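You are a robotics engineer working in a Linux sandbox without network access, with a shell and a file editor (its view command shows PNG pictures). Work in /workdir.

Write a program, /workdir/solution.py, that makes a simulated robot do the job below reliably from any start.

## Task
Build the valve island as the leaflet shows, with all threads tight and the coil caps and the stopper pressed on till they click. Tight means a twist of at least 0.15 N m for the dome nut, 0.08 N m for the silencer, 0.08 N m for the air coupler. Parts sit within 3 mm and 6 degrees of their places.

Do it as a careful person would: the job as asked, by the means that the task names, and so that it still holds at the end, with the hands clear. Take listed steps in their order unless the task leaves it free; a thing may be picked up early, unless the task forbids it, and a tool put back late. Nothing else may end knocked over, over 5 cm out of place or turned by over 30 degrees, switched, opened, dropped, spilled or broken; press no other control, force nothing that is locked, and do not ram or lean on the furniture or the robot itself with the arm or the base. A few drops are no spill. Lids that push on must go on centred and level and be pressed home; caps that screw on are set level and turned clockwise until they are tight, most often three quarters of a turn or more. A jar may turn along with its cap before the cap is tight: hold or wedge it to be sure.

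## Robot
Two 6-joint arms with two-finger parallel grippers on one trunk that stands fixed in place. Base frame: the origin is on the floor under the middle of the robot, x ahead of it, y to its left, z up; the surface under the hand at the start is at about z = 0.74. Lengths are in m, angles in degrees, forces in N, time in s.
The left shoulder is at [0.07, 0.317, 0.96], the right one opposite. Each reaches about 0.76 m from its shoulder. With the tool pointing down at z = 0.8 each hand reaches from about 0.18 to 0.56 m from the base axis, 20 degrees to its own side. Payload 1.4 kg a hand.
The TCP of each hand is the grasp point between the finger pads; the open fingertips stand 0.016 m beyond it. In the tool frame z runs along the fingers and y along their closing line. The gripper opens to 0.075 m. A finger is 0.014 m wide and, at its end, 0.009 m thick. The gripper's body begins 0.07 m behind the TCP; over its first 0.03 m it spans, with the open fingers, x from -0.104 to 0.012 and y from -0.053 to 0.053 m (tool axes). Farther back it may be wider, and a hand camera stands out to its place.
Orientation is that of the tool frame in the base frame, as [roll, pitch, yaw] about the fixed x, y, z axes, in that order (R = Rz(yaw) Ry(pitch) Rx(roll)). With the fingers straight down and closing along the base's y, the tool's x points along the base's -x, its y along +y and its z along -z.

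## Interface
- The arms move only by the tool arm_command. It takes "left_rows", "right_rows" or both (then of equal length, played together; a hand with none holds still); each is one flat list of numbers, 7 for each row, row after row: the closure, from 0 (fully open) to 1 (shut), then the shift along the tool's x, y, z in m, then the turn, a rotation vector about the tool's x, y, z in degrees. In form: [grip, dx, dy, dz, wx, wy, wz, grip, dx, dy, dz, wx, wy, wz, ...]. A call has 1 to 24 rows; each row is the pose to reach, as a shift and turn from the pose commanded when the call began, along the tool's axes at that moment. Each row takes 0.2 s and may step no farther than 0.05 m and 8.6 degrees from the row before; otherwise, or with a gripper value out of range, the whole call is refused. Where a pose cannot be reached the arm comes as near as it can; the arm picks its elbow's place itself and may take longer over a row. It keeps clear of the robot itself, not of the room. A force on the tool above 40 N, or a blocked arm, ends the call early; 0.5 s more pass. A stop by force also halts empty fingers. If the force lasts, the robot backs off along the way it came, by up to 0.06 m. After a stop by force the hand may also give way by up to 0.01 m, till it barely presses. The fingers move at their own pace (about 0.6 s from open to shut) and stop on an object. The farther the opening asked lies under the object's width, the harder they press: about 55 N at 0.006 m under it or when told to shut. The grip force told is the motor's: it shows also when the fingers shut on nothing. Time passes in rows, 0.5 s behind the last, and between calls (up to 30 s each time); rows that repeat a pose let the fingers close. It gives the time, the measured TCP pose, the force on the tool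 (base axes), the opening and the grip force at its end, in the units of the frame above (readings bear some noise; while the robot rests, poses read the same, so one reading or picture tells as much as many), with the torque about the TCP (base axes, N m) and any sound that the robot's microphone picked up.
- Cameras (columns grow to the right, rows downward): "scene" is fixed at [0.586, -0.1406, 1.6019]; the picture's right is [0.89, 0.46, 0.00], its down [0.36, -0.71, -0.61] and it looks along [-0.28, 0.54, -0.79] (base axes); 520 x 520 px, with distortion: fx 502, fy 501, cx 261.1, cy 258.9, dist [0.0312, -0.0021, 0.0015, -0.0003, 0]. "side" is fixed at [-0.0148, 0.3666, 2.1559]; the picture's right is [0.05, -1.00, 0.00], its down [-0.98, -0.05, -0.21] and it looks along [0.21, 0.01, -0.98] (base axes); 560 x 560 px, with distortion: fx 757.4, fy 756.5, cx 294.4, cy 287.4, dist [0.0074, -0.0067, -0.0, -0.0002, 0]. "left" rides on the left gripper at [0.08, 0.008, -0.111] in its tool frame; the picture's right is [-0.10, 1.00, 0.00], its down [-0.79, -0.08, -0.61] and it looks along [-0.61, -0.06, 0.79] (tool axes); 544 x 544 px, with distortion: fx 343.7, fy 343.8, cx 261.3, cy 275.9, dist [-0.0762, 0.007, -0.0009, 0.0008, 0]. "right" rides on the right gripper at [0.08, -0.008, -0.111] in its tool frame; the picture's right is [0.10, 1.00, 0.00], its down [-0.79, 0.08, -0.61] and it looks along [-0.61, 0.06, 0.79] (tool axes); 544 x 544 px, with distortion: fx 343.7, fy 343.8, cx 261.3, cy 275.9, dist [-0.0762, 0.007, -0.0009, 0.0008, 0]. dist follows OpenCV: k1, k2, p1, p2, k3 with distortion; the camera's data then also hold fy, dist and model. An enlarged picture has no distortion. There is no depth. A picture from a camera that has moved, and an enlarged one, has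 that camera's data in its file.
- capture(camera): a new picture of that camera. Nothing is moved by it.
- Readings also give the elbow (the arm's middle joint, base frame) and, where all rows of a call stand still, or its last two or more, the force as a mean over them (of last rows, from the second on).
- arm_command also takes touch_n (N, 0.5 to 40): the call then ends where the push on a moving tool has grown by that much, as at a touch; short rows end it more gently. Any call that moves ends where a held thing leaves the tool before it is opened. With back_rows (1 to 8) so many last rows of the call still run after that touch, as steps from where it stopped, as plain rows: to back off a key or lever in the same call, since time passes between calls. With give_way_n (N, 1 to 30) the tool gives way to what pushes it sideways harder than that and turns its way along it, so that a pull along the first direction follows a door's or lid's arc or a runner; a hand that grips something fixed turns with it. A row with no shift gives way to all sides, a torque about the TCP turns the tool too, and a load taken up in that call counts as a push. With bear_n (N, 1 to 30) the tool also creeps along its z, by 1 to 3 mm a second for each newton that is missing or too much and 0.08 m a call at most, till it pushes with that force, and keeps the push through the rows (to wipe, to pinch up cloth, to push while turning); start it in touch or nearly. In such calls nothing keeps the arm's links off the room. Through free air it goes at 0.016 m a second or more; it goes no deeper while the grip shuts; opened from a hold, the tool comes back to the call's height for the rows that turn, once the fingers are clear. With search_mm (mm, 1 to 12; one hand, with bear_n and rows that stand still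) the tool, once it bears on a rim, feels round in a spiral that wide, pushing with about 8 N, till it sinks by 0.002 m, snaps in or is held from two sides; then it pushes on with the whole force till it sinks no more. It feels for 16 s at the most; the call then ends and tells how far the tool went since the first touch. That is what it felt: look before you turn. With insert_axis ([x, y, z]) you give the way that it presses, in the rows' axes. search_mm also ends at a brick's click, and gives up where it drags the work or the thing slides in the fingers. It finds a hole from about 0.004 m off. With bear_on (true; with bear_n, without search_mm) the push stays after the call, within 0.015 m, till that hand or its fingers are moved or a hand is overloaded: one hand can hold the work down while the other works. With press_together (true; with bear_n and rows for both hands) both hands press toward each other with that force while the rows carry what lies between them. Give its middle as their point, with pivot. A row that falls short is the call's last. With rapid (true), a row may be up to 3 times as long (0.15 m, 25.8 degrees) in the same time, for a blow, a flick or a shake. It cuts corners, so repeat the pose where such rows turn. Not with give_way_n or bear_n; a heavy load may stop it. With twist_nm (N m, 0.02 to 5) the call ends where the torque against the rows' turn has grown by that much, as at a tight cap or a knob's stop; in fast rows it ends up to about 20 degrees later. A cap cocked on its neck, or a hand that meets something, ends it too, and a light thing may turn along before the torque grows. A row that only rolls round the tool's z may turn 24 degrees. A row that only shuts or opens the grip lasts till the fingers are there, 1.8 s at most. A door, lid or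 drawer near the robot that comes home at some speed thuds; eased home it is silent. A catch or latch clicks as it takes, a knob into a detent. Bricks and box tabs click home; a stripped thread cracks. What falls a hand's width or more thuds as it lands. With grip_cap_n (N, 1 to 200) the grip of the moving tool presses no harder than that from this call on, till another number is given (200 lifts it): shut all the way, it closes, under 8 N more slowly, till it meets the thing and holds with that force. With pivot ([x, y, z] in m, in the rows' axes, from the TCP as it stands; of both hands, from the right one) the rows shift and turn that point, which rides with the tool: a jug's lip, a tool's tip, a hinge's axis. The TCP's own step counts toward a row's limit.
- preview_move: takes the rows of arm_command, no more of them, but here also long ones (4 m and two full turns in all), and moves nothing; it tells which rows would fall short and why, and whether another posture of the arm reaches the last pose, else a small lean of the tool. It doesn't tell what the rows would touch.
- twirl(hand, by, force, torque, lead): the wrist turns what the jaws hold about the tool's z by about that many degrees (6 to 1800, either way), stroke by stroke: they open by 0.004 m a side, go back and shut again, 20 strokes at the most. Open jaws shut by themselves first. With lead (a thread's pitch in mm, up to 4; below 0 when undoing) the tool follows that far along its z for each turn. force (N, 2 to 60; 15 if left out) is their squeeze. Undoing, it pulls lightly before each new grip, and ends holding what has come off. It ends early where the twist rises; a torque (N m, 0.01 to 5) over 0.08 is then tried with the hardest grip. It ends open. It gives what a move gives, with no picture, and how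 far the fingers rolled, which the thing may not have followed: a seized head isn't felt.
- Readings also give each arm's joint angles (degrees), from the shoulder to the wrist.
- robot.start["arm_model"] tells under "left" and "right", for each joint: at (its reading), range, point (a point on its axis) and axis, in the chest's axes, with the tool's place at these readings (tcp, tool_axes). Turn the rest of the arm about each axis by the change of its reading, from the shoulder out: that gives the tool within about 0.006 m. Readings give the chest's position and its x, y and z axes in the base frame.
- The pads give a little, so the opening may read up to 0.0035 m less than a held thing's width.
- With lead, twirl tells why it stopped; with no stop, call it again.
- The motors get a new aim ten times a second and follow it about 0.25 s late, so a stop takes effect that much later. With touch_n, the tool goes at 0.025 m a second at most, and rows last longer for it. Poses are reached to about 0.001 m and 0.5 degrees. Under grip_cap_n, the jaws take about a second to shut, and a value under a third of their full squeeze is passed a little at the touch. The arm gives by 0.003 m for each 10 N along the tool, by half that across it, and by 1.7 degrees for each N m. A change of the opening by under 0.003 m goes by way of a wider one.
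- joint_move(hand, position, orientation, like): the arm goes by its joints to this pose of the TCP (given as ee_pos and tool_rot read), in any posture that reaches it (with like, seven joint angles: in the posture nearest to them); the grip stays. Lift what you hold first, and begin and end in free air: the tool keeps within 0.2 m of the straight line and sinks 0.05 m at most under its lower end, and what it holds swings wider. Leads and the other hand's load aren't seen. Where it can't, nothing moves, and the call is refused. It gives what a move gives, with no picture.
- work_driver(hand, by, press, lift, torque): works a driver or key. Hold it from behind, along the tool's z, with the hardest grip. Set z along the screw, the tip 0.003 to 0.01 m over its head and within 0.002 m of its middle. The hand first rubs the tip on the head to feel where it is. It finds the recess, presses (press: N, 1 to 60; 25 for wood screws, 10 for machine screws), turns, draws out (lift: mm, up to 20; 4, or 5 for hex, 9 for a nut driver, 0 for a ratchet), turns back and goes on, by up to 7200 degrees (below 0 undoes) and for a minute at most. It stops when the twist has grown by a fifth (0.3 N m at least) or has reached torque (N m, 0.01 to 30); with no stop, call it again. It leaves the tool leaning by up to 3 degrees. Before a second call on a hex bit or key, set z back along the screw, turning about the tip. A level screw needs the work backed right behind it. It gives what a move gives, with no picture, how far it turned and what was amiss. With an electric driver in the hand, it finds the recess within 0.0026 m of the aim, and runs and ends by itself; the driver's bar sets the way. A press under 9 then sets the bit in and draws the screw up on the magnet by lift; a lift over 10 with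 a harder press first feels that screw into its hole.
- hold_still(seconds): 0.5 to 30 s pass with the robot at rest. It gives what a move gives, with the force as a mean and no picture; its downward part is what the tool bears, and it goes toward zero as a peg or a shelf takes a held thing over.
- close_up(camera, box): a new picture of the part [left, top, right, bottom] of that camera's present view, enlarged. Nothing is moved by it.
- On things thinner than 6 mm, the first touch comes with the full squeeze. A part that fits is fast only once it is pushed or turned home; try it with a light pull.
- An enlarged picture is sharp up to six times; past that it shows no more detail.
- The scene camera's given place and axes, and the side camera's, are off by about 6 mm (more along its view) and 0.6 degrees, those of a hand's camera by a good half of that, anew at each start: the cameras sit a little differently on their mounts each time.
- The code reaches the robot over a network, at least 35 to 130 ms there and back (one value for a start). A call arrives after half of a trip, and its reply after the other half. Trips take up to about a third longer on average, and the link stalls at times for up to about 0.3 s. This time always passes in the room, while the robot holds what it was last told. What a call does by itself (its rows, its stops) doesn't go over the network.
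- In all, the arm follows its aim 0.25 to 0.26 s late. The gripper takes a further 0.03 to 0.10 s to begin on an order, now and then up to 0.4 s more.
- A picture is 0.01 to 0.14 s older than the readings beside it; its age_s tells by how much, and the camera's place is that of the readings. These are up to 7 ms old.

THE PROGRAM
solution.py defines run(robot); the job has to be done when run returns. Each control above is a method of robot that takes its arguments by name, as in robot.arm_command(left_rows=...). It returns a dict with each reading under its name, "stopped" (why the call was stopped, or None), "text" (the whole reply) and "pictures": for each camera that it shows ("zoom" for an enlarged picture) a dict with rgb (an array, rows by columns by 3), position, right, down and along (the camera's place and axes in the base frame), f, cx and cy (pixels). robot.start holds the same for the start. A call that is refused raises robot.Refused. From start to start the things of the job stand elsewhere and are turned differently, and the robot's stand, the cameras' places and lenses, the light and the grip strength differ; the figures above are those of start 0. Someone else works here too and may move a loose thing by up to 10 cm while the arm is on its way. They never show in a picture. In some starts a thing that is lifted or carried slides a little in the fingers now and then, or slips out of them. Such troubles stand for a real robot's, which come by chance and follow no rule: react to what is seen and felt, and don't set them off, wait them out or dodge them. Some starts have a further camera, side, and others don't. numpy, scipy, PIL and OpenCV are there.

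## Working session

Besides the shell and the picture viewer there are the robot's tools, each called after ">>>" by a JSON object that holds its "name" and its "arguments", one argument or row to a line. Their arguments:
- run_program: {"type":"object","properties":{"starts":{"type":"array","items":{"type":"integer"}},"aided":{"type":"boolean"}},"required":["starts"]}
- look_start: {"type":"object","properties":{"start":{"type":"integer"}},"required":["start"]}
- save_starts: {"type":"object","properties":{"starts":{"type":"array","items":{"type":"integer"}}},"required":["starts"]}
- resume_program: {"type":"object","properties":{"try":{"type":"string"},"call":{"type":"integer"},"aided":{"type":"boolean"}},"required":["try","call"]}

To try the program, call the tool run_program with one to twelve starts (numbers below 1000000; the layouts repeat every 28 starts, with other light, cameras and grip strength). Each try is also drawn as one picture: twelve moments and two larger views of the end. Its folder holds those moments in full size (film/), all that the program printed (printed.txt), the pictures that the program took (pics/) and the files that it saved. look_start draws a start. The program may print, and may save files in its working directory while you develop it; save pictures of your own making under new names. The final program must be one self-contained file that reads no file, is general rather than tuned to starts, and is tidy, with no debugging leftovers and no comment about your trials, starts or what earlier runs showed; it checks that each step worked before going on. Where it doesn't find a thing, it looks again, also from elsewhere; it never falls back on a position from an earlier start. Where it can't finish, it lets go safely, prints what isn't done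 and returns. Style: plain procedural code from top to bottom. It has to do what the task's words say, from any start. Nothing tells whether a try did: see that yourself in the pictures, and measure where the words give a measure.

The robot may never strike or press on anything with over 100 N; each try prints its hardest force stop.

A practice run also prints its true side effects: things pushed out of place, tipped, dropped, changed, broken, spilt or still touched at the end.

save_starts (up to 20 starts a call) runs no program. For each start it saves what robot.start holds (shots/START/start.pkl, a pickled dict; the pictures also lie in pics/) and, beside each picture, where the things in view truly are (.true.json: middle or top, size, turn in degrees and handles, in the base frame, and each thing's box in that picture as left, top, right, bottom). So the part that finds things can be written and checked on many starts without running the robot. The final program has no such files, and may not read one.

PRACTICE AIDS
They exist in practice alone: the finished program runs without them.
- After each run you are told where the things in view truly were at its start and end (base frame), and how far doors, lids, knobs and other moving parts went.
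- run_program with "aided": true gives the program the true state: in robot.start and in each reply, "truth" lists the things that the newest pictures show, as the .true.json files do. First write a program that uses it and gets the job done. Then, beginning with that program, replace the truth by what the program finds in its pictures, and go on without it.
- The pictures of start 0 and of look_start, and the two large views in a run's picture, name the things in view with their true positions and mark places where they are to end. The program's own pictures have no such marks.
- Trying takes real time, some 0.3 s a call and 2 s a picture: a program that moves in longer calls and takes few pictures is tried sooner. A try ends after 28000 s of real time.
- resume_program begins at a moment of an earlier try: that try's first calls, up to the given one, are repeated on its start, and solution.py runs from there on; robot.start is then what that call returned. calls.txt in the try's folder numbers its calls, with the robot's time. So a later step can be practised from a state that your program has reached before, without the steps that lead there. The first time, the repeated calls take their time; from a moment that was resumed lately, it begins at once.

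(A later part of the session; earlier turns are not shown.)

```bash
cd /workdir; wc src/*.py; cat solution.py; ls runs | tail -20
```

```text
   167    886   5802 src/a_geometry.py
   156   1109   8025 src/b_shapes.py
    42    411   3053 src/c_colours.py
   350   2527  18873 src/d_vision.py
   155    937   6472 src/e_calibration.py
   147   1055   7738 src/f_motion.py
   266   1966  14417 src/g_finding.py
   210   1331  10710 src/h_looking.py
   233   1614  11896 src/i_routes.py
   195   1533  10748 src/j_grasps.py
   214   1393  10465 src/k_handling.py
   173   1029   8243 src/l_mounting.py
   135    645   5436 src/n_job.py
  2443  16436 121878 total
import sys;sys.path.insert(0,'/workdir/dev')
from exp12 import run
020_start24
020_start7
021_start1
021_start7
022_start3
023_start1
023_start16
023_start24
023_start3
023_start7
024_start20
024_start3
025_start1
025_start24
025_start3
025_start7
026_start1
026_start16
026_start24
026_start7
```

```bash
cd /workdir; cat src/f_motion.py src/k_handling.py
```

```text
# ---------------------------------------------------------------- moving the soft arms
#
# A joint rests off its command by a bias and by its friction. A second filter learns both for each arm,
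# with the shifts that the controller adds to its aim, and each row is commanded that much beyond its goal.

LAG_USUAL = np.r_[np.zeros(15), np.array([0.33, 0.6, 0.45, 0.62, 0.62, 0.52]) * DEG, np.array([0.06, 0.05, 0.1]) * DEG]
LAG_DOUBT = np.r_[np.full(3, 5 * MM), np.full(3, 0.5 * DEG), np.array([0.1, 0.3, 0.3, 0.3, 0.3, 0.3, 0.06, 0.1, 0.5]) * DEG,
                  np.array([0.12, 0.35, 0.25, 0.2, 0.2, 0.2, 0.03, 0.04, 0.1]) * DEG]
AIM_LOST = np.diag(np.r_[np.full(3, 10 * MM), np.full(3, 1.5 * DEG)]) ** 2
AIM_SCATTER = np.diag(np.r_[0.5 * MM, 0.5 * MM, 0.75 * MM, np.full(3, 0.15 * DEG)]) ** 2
PRESLIDING = 0.13 * DEG
WRIST_DELAY = np.array([0, 0, 0, 1, 1, 1]) * 0.4
SETTLING_TIME = 1.15
NO_PUSH = np.zeros(6)


def lag_terms(q, lean):
    """The lag of each joint behind its command is this matrix times the arm's lag parameters."""
    load = np.diag(weight_torque(q))[:, 1:4]
    return np.hstack([np.zeros((6, 6)), np.eye(6), load, -np.diag(lean), -abs(load) * np.reshape(lean, (6, 1))])


def new_arm(hand, start):
    q = joints_read(start, hand)
    return Record(q=q, aim=forward(hand, q), lean=np.zeros(6), run_in=np.zeros(6),
                  opening=FULL_OPENING, width=start[hand + "_gripper_width"],
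                  lag=LAG_USUAL.copy(), lag_doubt=np.diag(LAG_DOUBT) ** 2, mount=camera_mount(hand),
                  force=np.zeros(3), moment=np.zeros(3), calibrated=False, load=np.zeros((0, 3)))


def learn_lag(arm, hand, free):
    """Compares where the joints came to rest with their command, and judges from that which way they lean."""
    command = backward(hand, arm.aim)
    friction = -lag_terms(arm.q, np.ones(6))[:, 15:] @ arm.lag[15:]
    A = lag_terms(arm.q, arm.lean)
    A[:, :6] = np.linalg.pinv(jacobian(hand, command), 0.01)
    gap = arm.q - command - A @ arm.lag
    noise = A[:, :6] @ AIM_SCATTER @ A[:, :6].T + np.diag(0.05 * DEG + friction * np.exp(-arm.run_in / (0.35 * DEG))) ** 2
    if free and gap @ np.linalg.solve(A @ arm.lag_doubt @ A.T + noise, gap) > 20:
        free = (abs(arm.q - command - lag_terms(arm.q, np.zeros(6)) @ arm.lag) > friction + 0.5 * DEG).any()
        arm.lag_doubt[:3, :3] += AIM_LOST[:3, :3] * free
    if free:
        gain = arm.lag_doubt @ A.T @ np.linalg.inv(A @ arm.lag_doubt @ A.T + noise)
        arm.lag = arm.lag + gain @ gap
        arm.lag_doubt = arm.lag_doubt - gain @ A @ arm.lag_doubt
        arm.aim = pose(shift(arm.lag[:6])[:3, :3] @ arm.aim[:3, :3], arm.aim[:3, 3] + arm.lag[:3])
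        arm.lag[:6] = 0
    bias = lag_terms(arm.q, np.zeros(6)) @ arm.lag
    felt = np.clip((backward(hand, arm.aim) + bias - arm.q) / np.maximum(friction, 0.1 * DEG), -1, 1)
    arm.run_in = arm.run_in * free
    arm.lean = np.where(arm.run_in > 0.6 * DEG, arm.lean, felt)


def take_readings(cell, reply):
    cell.clock = reply["clock"] - time.process_time()
    cell.sounds += reply["text"].partition("heard:")[2].partition("\n")[0]
    for hand, arm in cell.arms.items():
        q = joints_read(reply, hand)
        age_calibration(cell, hand, norm(q - arm.q))
        arm.q, arm.width = q, reply[hand + "_gripper_width"]
        arm.force = np.array(reply.get(hand + "_mean force", reply[hand + "_ft_force"]))
        arm.moment = np.array(reply[hand + "_moment"])


def lose_aim(cell, hand):
    """After a stop, or a move that the robot made by itself, its aim is only known to be near the tool."""
    arm = cell.arms[hand]
    arm.aim, arm.lean, arm.run_in = forward(hand, arm.q), np.zeros(6), np.zeros(6)
    arm.lag_doubt[:6, :6] += AIM_LOST


def row(q, opening=None, push=NO_PUSH):
    """One row of a move: joint readings to reach, the fingers' opening, and a force and torque to exert."""
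    return Record(q=q, opening=opening, push=push)


def drive(cell, hand, rows, free=True, **options):
    """Plays rows; free tells that they end touching nothing. Gives whether twist_nm ended them; other stops are mishaps."""
    arm = cell.arms[hand]
    q, lean, run_in, last, opening = arm.q, arm.lean, arm.run_in, arm.aim, arm.opening
    steps = []
    for r in rows:
        step = r.q - q
        run_in = np.where(step * lean >= 0, run_in, 0) + abs(step)
        q, lean = r.q, np.clip(lean + step / PRESLIDING, -1, 1)
        command = q - lag_terms(q, lean) @ arm.lag + WRIST_DELAY * step * (r is not rows[-1])
        if r.push.any():
            command = command + jacobian(hand, q).T @ r.push / STIFFNESS
        goal = forward(hand, np.clip(command, LOWEST - [0, 0, 6 * DEG, 0, 0, 0], HIGHEST))
        opening = opening if r.opening is None else r.opening
        gap = unshift(inverse(last) @ goal)
        n = int(max(norm(gap[:3]) / 0.049, norm(gap[3:]) / (8.5 * DEG))) + 1
        steps += [(last @ shift(gap * (k + 1) / n), opening) for k in range(n)]
        last = goal
    travel = norm(q - arm.q)
    for first in range(0, len(steps), 24):
        numbers, back, began = [], inverse(arm.aim), cell.clock
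        for goal, opening in steps[first:first + 24]:
            x = unshift(back @ goal)
            numbers += [np.clip(1 - opening / FULL_OPENING, 0, 1), *x[:3], *(x[3:] / DEG)]
        reply = cell.robot.arm_command(**{hand + "_rows": [float(x) for x in numbers]}, **options)
        take_readings(cell, reply)
        way = (goal - arm.aim)[:3, 3]
        carry = np.eye(len(arm.lag))
        carry[:3, 3:6] = np.cross(way, np.eye(3))
        arm.lag_doubt = carry @ arm.lag_doubt @ carry.T
        arm.aim, arm.opening = goal, opening
        if reply["stopped"] or "out of reach" in reply["text"]:
            lose_aim(cell, hand)
            if "twist_nm" in options and reply["stopped"] and "left the tool" not in reply["stopped"]:
                return True
            raise RuntimeError(reply["stopped"] or "a pose was out of reach")
        cell.extra = cell.clock - began - 0.2 * len(numbers) / 7
        if cell.extra > SETTLING_TIME:
            arm.lag_doubt[:3, :3] += np.eye(3) * min(MM + 0.03 * norm(way), 0.01) ** 2
    arm.lean, arm.run_in = lean, run_in
    arm.lag_doubt += np.diag(np.r_[np.full(3, 0.2 * MM), np.zeros(3), np.full(6, 0.08 * DEG * np.sqrt(travel + 0.02)), np.zeros(12)]) ** 2
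    learn_lag(arm, hand, free and arm.force[2] < 3)
    return False


def straight(cell, hand, start, end, steps):
    """Joint readings along a straight line between two true tool poses; steps are fractions of the way."""
    turning = unshift(inverse(start) @ end)[3:]
    poses = np.array([pose(start[:3, :3] @ shift([0, 0, 0, *turning * k])[:3, :3], start[:3, 3] + (end - start)[:3, 3] * k)
                      for k in [0.0, *steps]])
    lean = np.clip(np.diff(joints_for(cell, hand, poses), axis=0) / PRESLIDING, -1, 1)
    return list(joints_for(cell, hand, poses[1:], lean))


def paced(length, first, top, last):
    """Fractions of a way for rows whose steps grow from first up to top and shrink again to last."""
    marks, step = [0.0], first / 2
    while marks[-1] < length:
        step = min(2 * step, top, max(last, (length - marks[-1]) / 2.2))
        marks.append(marks[-1] + step)
    return np.array(marks[1:] or [1.0]) / (marks[-1] or 1.0)


def swing(hand, start, end):
    """Joint readings on the direct way between two postures, one for each row."""
    poses = [forward(hand, start + (end - start) * k / 6) for k in range(7)]
    gaps = np.array([unshift(inverse(a) @ b) for a, b in zip(poses, poses[1:])])
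    n = int(6 * max(norm(gaps[:, :3]).max() / 0.045, norm(gaps[:, 3:]).max() / (7.8 * DEG))) + 1
    return [start + (end - start) * (k + 1) / n for k in range(n)]


# ---------------------------------------------------------------- taking and putting down

LEAST_RATE = 0.05 * DEG / MM


def glide(cell, hand, poses, opening=None, last=4 * MM):
    """Moves the tool through true poses on straight lines, slowing down toward the last one."""
    postures, start = [], tool_pose(cell, hand)
    for end in poses:
        gap = unshift(inverse(start) @ end)
        postures += straight(cell, hand, start, end, paced(norm(gap[:3]) + 0.2 * norm(gap[3:]), 8 * MM, 0.03, last if end is poses[-1] else 0.02))
        start = end
    return drive(cell, hand, [row(q, opening) for q in postures + postures[-1:]])


def run_in(cell, hand, goal, heights):
    """Joint readings at some distances before a pose, on a straight way along which no joint stands still.

    A joint that keeps turning one way keeps its friction, so the error seen at one stop holds for the next.
    """
    J = jacobian(hand, joints_for(cell, hand, goal))
    way = (goal - backed_off(goal, 1.0))[:3, 3]
    rates = np.linalg.solve(J, np.r_[way, 0, 0, 0])
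    rates[[0, 2, 5]] = np.array([1, np.sign(rates[2]), -1]) * np.maximum(abs(rates[[0, 2, 5]]) * [0, 1, 0], LEAST_RATE)
    rates[[1, 3, 4]] = np.linalg.solve(J[:3, [1, 3, 4]], way - J[:3, [0, 2, 5]] @ rates[[0, 2, 5]])
    turning = J[3:] @ rates
    poses = [backed_off(goal, h) for h in heights]
    poses = np.array([pose(shift([0, 0, 0, *-turning * max(h, 0)])[:3, :3] @ T[:3, :3], T[:3, 3]) for h, T in zip(heights, poses)])
    return joints_for(cell, hand, poses, np.sign(rates))


def arrive(cell, hand, goal, height, opening=None, without=()):
    """Travels to the stop at a height before a pose."""
    first, *rest = run_in(cell, hand, goal, height + np.array([16, 8, 3, 0]) * MM)
    return travel(cell, hand, first, opening, without, rest)


def close_in(cell, hand, goal, height, free=True):
    """Goes on toward a pose till a height before it, taking up any error on the way."""
    arm = cell.arms[hand]
    now = norm((tool_pose(cell, hand) - goal)[:3, 3])
    k = paced(max(now - height, MM), 6 * MM, 10 * MM, 3 * MM)
    first, *rest = run_in(cell, hand, goal, [now, *now + (height - now) * k])
    taken_up = np.minimum(k * max(1, (now - height) / max(now - 2 * MM, MM)), 1)
    postures = [q + (arm.q - first) * (1 - share) for q, share in zip(rest, taken_up)]
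    return drive(cell, hand, [row(q) for q in postures + postures[-1:]], free)


def bear_down(cell, hand, goal, force):
    """Lowers the tool slowly to a pose, and presses down there."""
    start = tool_pose(cell, hand)
    postures = straight(cell, hand, start, goal, paced(norm((goal - start)[:3, 3]), 3 * MM, 4 * MM, 3 * MM))
    push = np.r_[-force * UP, 0, 0, 0]
    return drive(cell, hand, [row(q) for q in postures] + [row(postures[-1], push=push * k) for k in (0.5, 1, 1)], free=False)


def work_fingers(cell, hand, opening, force=None):
    """Opens or shuts the fingers where they are; shut, they press with the force."""
    options = {} if force is None else {"grip_cap_n": float(force)}
    rows = [float(np.clip(1 - opening / FULL_OPENING, 0, 1)), 0, 0, 0, 0, 0, 0]
    take_readings(cell, cell.robot.arm_command(**{hand + "_rows": rows}, **options))
    cell.arms[hand].opening = opening


def others_than(cell, thing):
    return [other for other in cell.things if other is not thing]


def measure_part(cell, view, thing):
    """Finds the followed part in a view."""
    least = 0.25 if thing.kind == "coupler" else 0.4
    fit = measure(cell, view, MODELS[thing.kind], lambda x: part_pose(cell, x), others_than(cell, thing), least)
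    thing.pose = part_pose(cell)
    return fit


def view_part(cell, hand, thing, margin):
    """An enlarged picture of the followed part."""
    thing.pose = part_pose(cell)
    return shoot(cell, hand, middle_of(thing), MODELS[thing.kind].radius + margin)


def held_pose(cell):
    return cell.part_start @ shift(cell.x[PART])


def loosen_grip(cell, doubt):
    """Admits that the held part may have slid between the pads."""
    frame = tool_pose(cell, cell.holder) @ pose(p=0.5 * TIP * UP)
    loosen_part(cell, frame, doubt * np.array([1, 0.1, 1, 10, 50, 10]))


def find_in_hand(cell, view, thing):
    """Measures the held part, allowing for ever larger slides if it isn't where it was."""
    for doubt in (0, 1.5 * MM, 5 * MM):
        loosen_grip(cell, doubt)
        if measure_part(cell, view, thing):
            cell.arms[cell.holder].load = apply(held_pose(cell), body_balls(thing.kind)[:, :3])
            return
    raise RuntimeError(f"the {thing.kind} is not in the fingers as it was")


def follow(cell, thing):
    """Has the filter follow a loose part from its last known place."""
    spin = min(3 * MM / MODELS[thing.kind].radius, 0.3) if MODELS[thing.kind].symmetry != ROUND or thing.pose[2, 2] < 0.9 else 0.01
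    level = abs(apply(thing.pose, MODELS[thing.kind].corners)[:, 2].min() - TABLE) < 1.5 * MM and not crowded(thing, cell.things)
    set_part(cell, thing.pose, [4 * MM, 4 * MM, 0.3 * MM, 0.005, 0.005, spin] if level else [4 * MM, 4 * MM, 2.5 * MM, 0.07, 0.07, spin])


def note_grip(cell, hand, place):
    """Tells the filter that the fingers have drawn the part to their middle and squared it."""
    reframe_part(cell, hand)
    frame = pose(tool_pose(cell, hand)[:3, :3], apply(part_pose(cell), place.point))
    loosen_part(cell, frame, [0.7 * MM, 3 * MM, 0.4 * MM, 4 * DEG, 1 * DEG, 10 * DEG])
    line = turn(2, place.line)[:, 0]

    def misfit(x):
        held = cell.part_start @ shift(x[PART])
        return np.array([apply(held, place.point)[1], held[0, :3] @ line, held[2, :3] @ line])
    learn(cell, misfit, np.diag(np.array([0.3 * MM, 0.7 * DEG, 0.5 * DEG]) ** -2.0))


def depth_of(thing, tool):
    """How far under a part's top the fingertips stand at a tool pose."""
    return apply(thing.pose, MODELS[thing.kind].corners)[:, 2].max() - apply(tool, TIP * UP)[2]


def best_opening(cell, thing, tool, width):
    """The opening that leaves the fingers most room between a part and all that is round it."""
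    openings, columns = np.minimum(width + np.arange(6, 25, 3) * MM, FULL_OPENING), obstacles(cell, [thing])
    gaps = np.array([min(clearance(columns, tool[None], balls)[0], above_table(tool[None], balls)[0] + 7 * MM)
                     for balls in map(hand_balls, openings)])
    return openings[(np.exp((width - openings) / (6 * MM)) + np.exp(-gaps / (3 * MM))).argmin()]


def hover_over(cell, plan):
    """Brings the open fingers over a part and measures it; tells whether the planned grasp still suits it."""
    hand, thing, grasp = plan.hand, plan.thing, plan.grasp
    for attempt in range(3):
        goal = thing.pose @ grasp.taken
        arrive(cell, hand, goal, max(HOVER, depth_of(thing, goal) + 12 * MM), best_opening(cell, thing, goal, grasp.opening))
        follow(cell, thing)
        if not measure_part(cell, view_part(cell, hand, thing, 0.018), thing):
            cell.things = others_than(cell, thing)
            cell.failures.append(Record(plan=plan, place=middle_of(thing)))
            take_stock(cell, shoot(cell, hand))
            return False
        gap = unshift(inverse(goal) @ thing.pose @ grasp.taken)
        if grasp_costs(cell, hand, [grasp], thing.pose[None], 4 * MM, obstacles(cell, [thing]), True) == np.inf:
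            return False
        if norm(gap[:3]) < 7 * MM and norm(gap[3:]) < 6 * DEG:
            return True
    return False


def shut_on(cell, hand, thing, place):
    """Grips a part, and checks its width."""
    work_fingers(cell, hand, 0, place.force)
    if not -2.5 * MM < cell.arms[hand].width - place.width < 4.5 * MM:
        raise RuntimeError(f"the fingers missed the {thing.kind}")


def take(cell, plan):
    """Grips a part and lifts it; gives False where it turns out to lie otherwise than planned."""
    hand, thing, grasp = plan.hand, plan.thing, plan.grasp
    thing.pose, cell.handled = plan.start, thing
    if not hover_over(cell, plan):
        return False
    close_in(cell, hand, thing.pose @ grasp.taken, 12 * MM)
    measure_part(cell, view_part(cell, hand, thing, 0.01), thing)
    goal = moved(thing.pose @ grasp.taken, UP * (0 if grasp.site.floor else -3 * MM))
    close_in(cell, hand, thing.pose @ grasp.taken, 0 if grasp.site.floor else -3 * MM, bool(grasp.site.floor))
    for attempt in range(2):
        miss = (inverse(goal) @ tool_pose(cell, hand))[:3, 3]
        if grasp.site.floor and norm(miss * [1, 0.7, 1]) > 2.5 * MM:
            glide(cell, hand, [goal], last=2 * MM)
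    shut_on(cell, hand, thing, grasp.site)
    note_grip(cell, hand, grasp.site)
    glide(cell, hand, [backed_off(tool_pose(cell, hand), HOVER)], last=0.015)
    find_in_hand(cell, view_part(cell, hand, thing, 0.008), thing)
    return True


def let_go(cell, hand, thing):
    """Opens the fingers a little and draws them up, clear of the part."""
    arm, tool = cell.arms[hand], tool_pose(cell, hand)
    reframe_part(cell, None)
    thing.pose, arm.load = part_pose(cell), np.zeros((0, 3))
    work_fingers(cell, hand, best_opening(cell, thing, tool, arm.width) * 0.7 + arm.width * 0.3)
    glide(cell, hand, [backed_off(tool, max(depth_of(thing, tool) + 12 * MM, 25 * MM))], last=0.015)


def set_down(cell, hand, thing, spot):
    """Puts the held part at a pose on the table."""
    arrive(cell, hand, spot @ inverse(held_pose(cell)), 20 * MM, without=[thing])
    loosen_grip(cell, 0.3 * MM)
    measure_part(cell, view_part(cell, hand, thing, 0.008), thing)
    close_in(cell, hand, spot @ inverse(held_pose(cell)), -2.5 * MM, False)
    let_go(cell, hand, thing)
    thing.pose = pose(spot[:3, :3], [*thing.pose[:2, 3], spot[2, 3]])


def put_aside(cell, thing):
    """Sets the held part down on a free spot nearby, upright if its grip allows."""
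    hand, columns = cell.holder, obstacles(cell, [thing])
    shape, up = MODELS[thing.kind], part_pose(cell)[2, :3]
    attitudes = [np.eye(4), resting(shape, up)]
    poses = np.array([pose(turn(2, yaw), spot) @ T for T in attitudes for spot in free_spots(cell, thing, columns) for yaw in np.arange(12) * 30 * DEG])
    costs = pose_costs(cell, hand, poses @ inverse(held_pose(cell)), cell.arms[hand].width + 8 * MM, columns)
    costs += 3 * np.exp(-clearance(columns, poses, body_balls(thing.kind)) / (8 * MM)) + 3 * norm(poses[:, :3, 3] - part_pose(cell)[:3, 3])
    costs[len(costs) // 2:] += 10
    set_down(cell, hand, thing, poses[costs.argmin()])
```

```bash
cd /workdir; cat src/l_mounting.py src/n_job.py
```

```text
# ---------------------------------------------------------------- fitting parts on the manifold

PRESSED = ("cap", "stopper")


def over_seat(cell, seat, height):
    """The tool's pose that holds the part at a height over a pose on the manifold."""
    return moved(manifold_pose(cell) @ seat, UP * height) @ inverse(held_pose(cell))


def seat_error(cell, seat, x=None):
    """How the followed part lies off a pose on the manifold, along and about the manifold's axes."""
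    return unshift(pose(p=-seat[:3, 3]) @ inverse(manifold_pose(cell, x)) @ part_pose(cell, x) @ inverse(pose(seat[:3, :3])))


def look_at_seat(cell, thing, whole=False):
    """Measures the manifold and the held part in one picture, after a wider one if asked."""
    if whole:
        thing.pose = part_pose(cell)
        find_work(cell, shoot(cell, cell.holder))
    view = view_part(cell, cell.holder, thing, max(0.045 - MODELS[thing.kind].radius, 0.012))
    if not measure_manifold(cell, view) and not whole:
        find_work(cell, shoot(cell, cell.holder))
    find_in_hand(cell, view, thing)


def enter(cell, plan, entry):
    """Lowers the held part onto its pins or stud, or into its hole; where it lands beside them, it hops and tries again."""
    hand, thing, seat = plan.hand, plan.thing, plan.seat
    least = 1.4 * MM if thing.kind in THREADED else 3 * MM
    arrive(cell, hand, over_seat(cell, seat, entry), 22 * MM, without=[thing])
    loosen_grip(cell, 0.3 * MM)
    look_at_seat(cell, thing, True)
    for attempt in range(12):
        if pose_costs(cell, hand, over_seat(cell, seat, 0)[None], cell.arms[hand].width, obstacles(cell, [thing])) == np.inf:
            raise RuntimeError(f"the {thing.kind} has slid too far in the fingers")
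        if attempt or norm(seat_error(cell, seat)[:2]) > 6 * MM or norm(seat_error(cell, seat)[3:]) > 4 * DEG:
            arrive(cell, hand, over_seat(cell, seat, entry), 8 * MM, without=[thing])
        else:
            close_in(cell, hand, over_seat(cell, seat, entry), 9 * MM)
        look_at_seat(cell, thing)
        close_in(cell, hand, over_seat(cell, seat, entry), -6 * MM, False)
        loosen_manifold(cell, 0.7 * MM)
        loosen_grip(cell, 0.3 * MM)
        look_at_seat(cell, thing)
        error = seat_error(cell, seat)
        if error[2] < entry - least and norm(error[:2]) < 2.5 * MM:
            learn(cell, lambda x: seat_error(cell, seat, x)[:2], np.eye(2) / (0.4 * MM) ** 2)
            thing.seat, thing.fast = seat, False
            return
        glide(cell, hand, [moved(tool_pose(cell, hand), UP * (entry + 10 * MM - error[2]))], last=0.01)
        loosen_manifold(cell, 0.7 * MM)
    raise RuntimeError(f"the {thing.kind} does not go onto its seat")


def lower_home(cell, hand, thing, force):
    """Lowers the held part straight down onto its seat, and presses it there."""
    bear_down(cell, hand, moved(tool_pose(cell, hand), -UP * seat_error(cell, thing.seat)[2]), force)


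def press_home(cell, hand, thing):
    """Presses the held part down ever harder till it clicks."""
    work_fingers(cell, hand, 0, 55)
    for force in (8, 14, 20, 27):
        if not cell.sounds:
            bear_down(cell, hand, over_seat(cell, thing.seat, 0), force)
    bear_down(cell, hand, tool_pose(cell, hand), 0)
    thing.fast = bool(cell.sounds)


def check_seat(cell, hand, thing):
    """Looks whether a part that was let go sits on its seat; one that does not is loose again."""
    loosen_manifold(cell, 1.5 * MM)
    refresh(cell)
    seat, thing.seat = thing.seat, None
    find_work(cell, shoot(cell, hand))
    for doubt in (1, 3):
        set_part(cell, manifold_pose(cell) @ seat, doubt * np.array([0.7 * MM, 0.7 * MM, 1.5 * MM, 2 * DEG, 2 * DEG, 2 * DEG]))
        if measure_part(cell, view_part(cell, hand, thing, 0.012), thing):
            break
    else:
        raise RuntimeError(f"the {thing.kind} is not on its seat")
    error = seat_error(cell, seat)
    if norm(error[:3]) > 2.5 * MM or norm(error[3:5]) > 5 * DEG:
        raise RuntimeError(f"the {thing.kind} does not sit right")
    thing.seat = seat
    remodel(cell)


# ---------------------------------------------------------------- screwing

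STROKE_STEP = 10 * DEG
TURNING_SITES = {"nut": site((0, 0, 5.5), 90, 10, 3.5, 20), "silencer": site((0, 0, 28), 90, 14.6, 21, 20),
                 "coupler": site((0, 0, 34), 90, 21.8, 26, 20)}
TIGHT = {"nut": 0.15, "silencer": 0.08, "coupler": 0.08}


def stroke_costs(cell, hand, thing, start, width):
    """The cost of each pose of a clockwise turn about a part from a tool pose, with shut and with open fingers."""
    poses = np.array([spun(start, -k * STROKE_STEP, thing.pose[:3, 3]) for k in range(36)])
    columns = obstacles(cell, [thing])
    return [pose_costs(cell, hand, poses, width + margin, columns) for margin in (4 * MM, 10 * MM)]


def longest_stroke(shut, wide):
    """The merit and the angle of the best stroke from the first of some poses."""
    merits = np.arange(1, 25) * STROKE_STEP - np.cumsum(np.where(shut[1:25] < 2, 0.1 * shut[1:25] ** 2, np.inf)) - 0.4 * wide[1:25]
    return merits.max(), (merits.argmax() + 1) * STROKE_STEP * np.isfinite(merits.max())


def plan_stroke(cell, thing, last_hand):
    """The hand, its pose in the manifold's frame and the angle for the best stroke on a part in its thread."""
    place, best = TURNING_SITES[thing.kind], (-np.inf,)
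    for hand, tilt in itertools.product(working_hands(cell), np.array([0, 15, 28, -12]) * DEG):
        start = thing.pose @ grasp_at(place, 0, tilt)
        shut, wide = stroke_costs(cell, hand, thing, start, place.width)
        for k in range(0, 36, 6 if thing.kind == "nut" else 1):
            merit, angle = longest_stroke(np.roll(shut, -k), np.roll(wide, -k))
            merit -= 0.6 * wide[k] + 2 * abs(tilt) + 0.5 * (hand != last_hand)
            if merit > best[0]:
                best = merit, hand, inverse(manifold_pose(cell)) @ spun(start, -k * STROKE_STEP, thing.pose[:3, 3]), angle
    if best[0] == -np.inf:
        raise RuntimeError(f"no hand has room to turn the {thing.kind}")
    return best[1:]


def grip_seated(cell, hand, thing, grip, place):
    """Grips a part that is on the manifold; grip is the tool's pose in the manifold's frame."""
    for attempt in range(3):
        goal = manifold_pose(cell) @ grip
        arrive(cell, hand, goal, depth_of(thing, goal) + 8 * MM, best_opening(cell, thing, goal, place.width))
        find_work(cell, shoot(cell, hand, middle_of(thing), 0.06))
        if norm((manifold_pose(cell) @ grip - goal)[:3, 3]) < 7 * MM:
            break
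    close_in(cell, hand, manifold_pose(cell) @ grip, 0)
    shut_on(cell, hand, thing, place)
    set_part(cell, thing.pose, np.full(6, 0.5 * MM))
    reframe_part(cell, hand)


def turn_held(cell, hand, thing, angle, pace=7 * DEG, **options):
    """Turns the held part clockwise about its own axis, bearing lightly on it."""
    n = int(angle / pace) + 1
    poses = np.array([spun(tool_pose(cell, hand), -angle * k / n, part_pose(cell)[:3, 3]) for k in range(n + 1)])
    lean = np.clip(np.diff(joints_for(cell, hand, poses), axis=0) / PRESLIDING, -1, 1)
    postures = list(joints_for(cell, hand, poses[1:], lean))
    return drive(cell, hand, [row(q, push=np.r_[-2 * UP, 0, 0, 0]) for q in postures + postures[-1:]], False, **options)


def tighten(cell, hand, thing):
    thing.fast = True


def screw_in(cell, hand, thing):
    """Turns a part in its thread, stroke by stroke, till it is tight."""
    for stroke in range(40):
        if cell.holder is None:
            hand, grip, angle = plan_stroke(cell, thing, hand)
            grip_seated(cell, hand, thing, grip, TURNING_SITES[thing.kind])
        else:
            angle = longest_stroke(*stroke_costs(cell, hand, thing, tool_pose(cell, hand), cell.arms[hand].width))[1]
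        if angle and turn_held(cell, hand, thing, angle, twist_nm=0.1):
            tighten(cell, hand, thing)
        error = seat_error(cell, thing.seat)
        thing.seat = spun(thing.seat, error[5])
        let_go(cell, hand, thing)
        loosen_manifold(cell, 2 * MM)
        refresh(cell)
        if thing.fast:
            return hand
    raise RuntimeError(f"the {thing.kind} does not come tight")


# ---------------------------------------------------------------- the leaflet

def step(kind, places, height, entry):
    """Parts of one kind: their poses on the manifold, and how far above them they meet their pins, studs or holes."""
    return [Record(kind=kind, pose=pose(p=np.array([x, y, height]) * MM), entry=entry * MM) for x, y in places]


STEPS = [step("gasket", [(x, -12) for x in STATIONS], PLATE, 12),
         step("valve", [(x, -12) for x in STATIONS], PLATE + 3, 9),
         step("bar", [(0, -12)], 57, 15),
         step("nut", STUDS, 65, 7),
         step("coil", [(x, 25) for x in STATIONS], 39, 36),
         step("cap", [(x, 25) for x in STATIONS], 65, 10),
         step("silencer", VENTS, PLATE - 6, 6),
         step("coupler", [AIR_IN], PLATE - 6, 6.9),
         step("stopper", [FITTING], 26.5, 11)]


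def occupant(cell, seat):
    """The part that is on a seat, if any."""
    return next((t for t in cell.things if t.kind == seat.kind and t.seat is not None and norm((t.seat - seat.pose)[:2, 3]) < 5 * MM), None)


def is_done(cell, seat):
    return occupant(cell, seat) is not None and occupant(cell, seat).fast


def loose_parts(cell, kind):
    return [t for t in cell.things if t.kind == kind and t.seat is None]


def search(cell, kind):
    """Looks for a loose part of a kind: with the scene camera, then all over the table with those of the hands."""
    survey(cell)
    random = np.random.default_rng(len(cell.failures))
    targets = list(table_places(cell.bench, (-0.45, 0.45), (-0.06, 0.24), 0.15))
    near = cell.things[0].pose[:3, 3] if cell.handled is None else middle_of(cell.handled)
    while targets and not loose_parts(cell, kind):
        near = targets.pop(norm(np.array(targets) - near).argmin())
        hand = min(working_hands(cell), key=lambda hand: norm(near - shoulder(hand)))
        q, rays = viewpoints(cell, hand, near, (0.22, 0.32), 500, random)
        if len(q):
            travel(cell, hand, q[(rays[:, 2] + 0.1 * norm(q - cell.arms[hand].q)).argmin()], FULL_OPENING)
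            take_stock(cell, shoot(cell, hand))
    if not loose_parts(cell, kind):
        raise RuntimeError(f"no {kind} is to be found")


def free_hands(cell):
    """Lets go of what is held, on its seat or on the table, and draws the open fingers up."""
    if cell.holder is not None and cell.arms[cell.holder].width > 3 * MM:
        if cell.handled.seat is None:
            glide(cell, cell.holder, [backed_off(tool_pose(cell, cell.holder), 20 * MM)], last=0.015)
            put_aside(cell, cell.handled)
        else:
            let_go(cell, cell.holder, cell.handled)
    cell.holder = None
    for hand, arm in cell.arms.items():
        arm.load = np.zeros((0, 3))
        if arm.opening == 0:
            work_fingers(cell, hand, min(arm.width + 10 * MM, FULL_OPENING))
        if tool_pose(cell, hand)[2, 3] < TABLE + 0.1:
            glide(cell, hand, [backed_off(tool_pose(cell, hand), HOVER)], last=0.015)


def recover(cell):
    """After a mishap: frees the hands, forgets where the parts near it were, and looks anew."""
    free_hands(cell)
    if cell.handled is not None:
        place = middle_of(cell.handled)
        cell.things = [t for t in cell.things if t.seat is not None or t.kind not in WANTED or norm(middle_of(t) - place) > 0.08]
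    loosen_manifold(cell, 2 * MM)
    survey(cell)


def work_on(cell, seat):
    """Does the next thing that a seat needs: finds a part, moves it nearer, or fits and fastens it."""
    thing, hand = occupant(cell, seat), None
    if thing is None:
        if not loose_parts(cell, seat.kind):
            search(cell, seat.kind)
        plan = plan_move(cell, loose_parts(cell, seat.kind), seat)
        if plan is None:
            raise RuntimeError(f"no grasp is open on a {seat.kind}")
        thing, hand = plan.thing, plan.hand
        if not take(cell, plan):
            return
        if plan.spot is not None:
            return set_down(cell, hand, thing, plan.spot)
        cell.sounds = ""
        enter(cell, plan, seat.entry)
    cell.handled = thing
    if thing.kind in THREADED:
        hand = screw_in(cell, hand, thing)
    elif cell.holder is None:
        thing.seat = None
        return
    else:
        if thing.kind in PRESSED:
            press_home(cell, hand, thing)
        else:
            bear_down(cell, hand, over_seat(cell, thing.seat, 0), 3)
            thing.fast = True
        let_go(cell, hand, thing)
    check_seat(cell, hand, thing)


def finish_seat(cell, seat):
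    """Works on a seat till it is done, or too many tries have failed."""
    for attempt in range(12):
        try:
            work_on(cell, seat)
        except (RuntimeError, cell.robot.Refused) as mishap:
            print(f"{seat.kind}: {mishap}")
            recover(cell)
        if is_done(cell, seat):
            return
    raise RuntimeError(f"the {seat.kind} could not be fitted")


def run(robot):
    cell = new_cell(robot)
    try:
        take_stock(cell, get_bearings(cell))
        for seat in itertools.chain(*STEPS):
            finish_seat(cell, seat)
    except (RuntimeError, robot.Refused) as mishap:
        print(f"Giving up: {mishap}")
        free_hands(cell)
    for hand in SIDE:
        park(cell, hand)
    missing = [seat.kind for seat in itertools.chain(*STEPS) if not is_done(cell, seat)]
    print("Not done: " + ", ".join(missing) if missing else "The valve island is built.")
```

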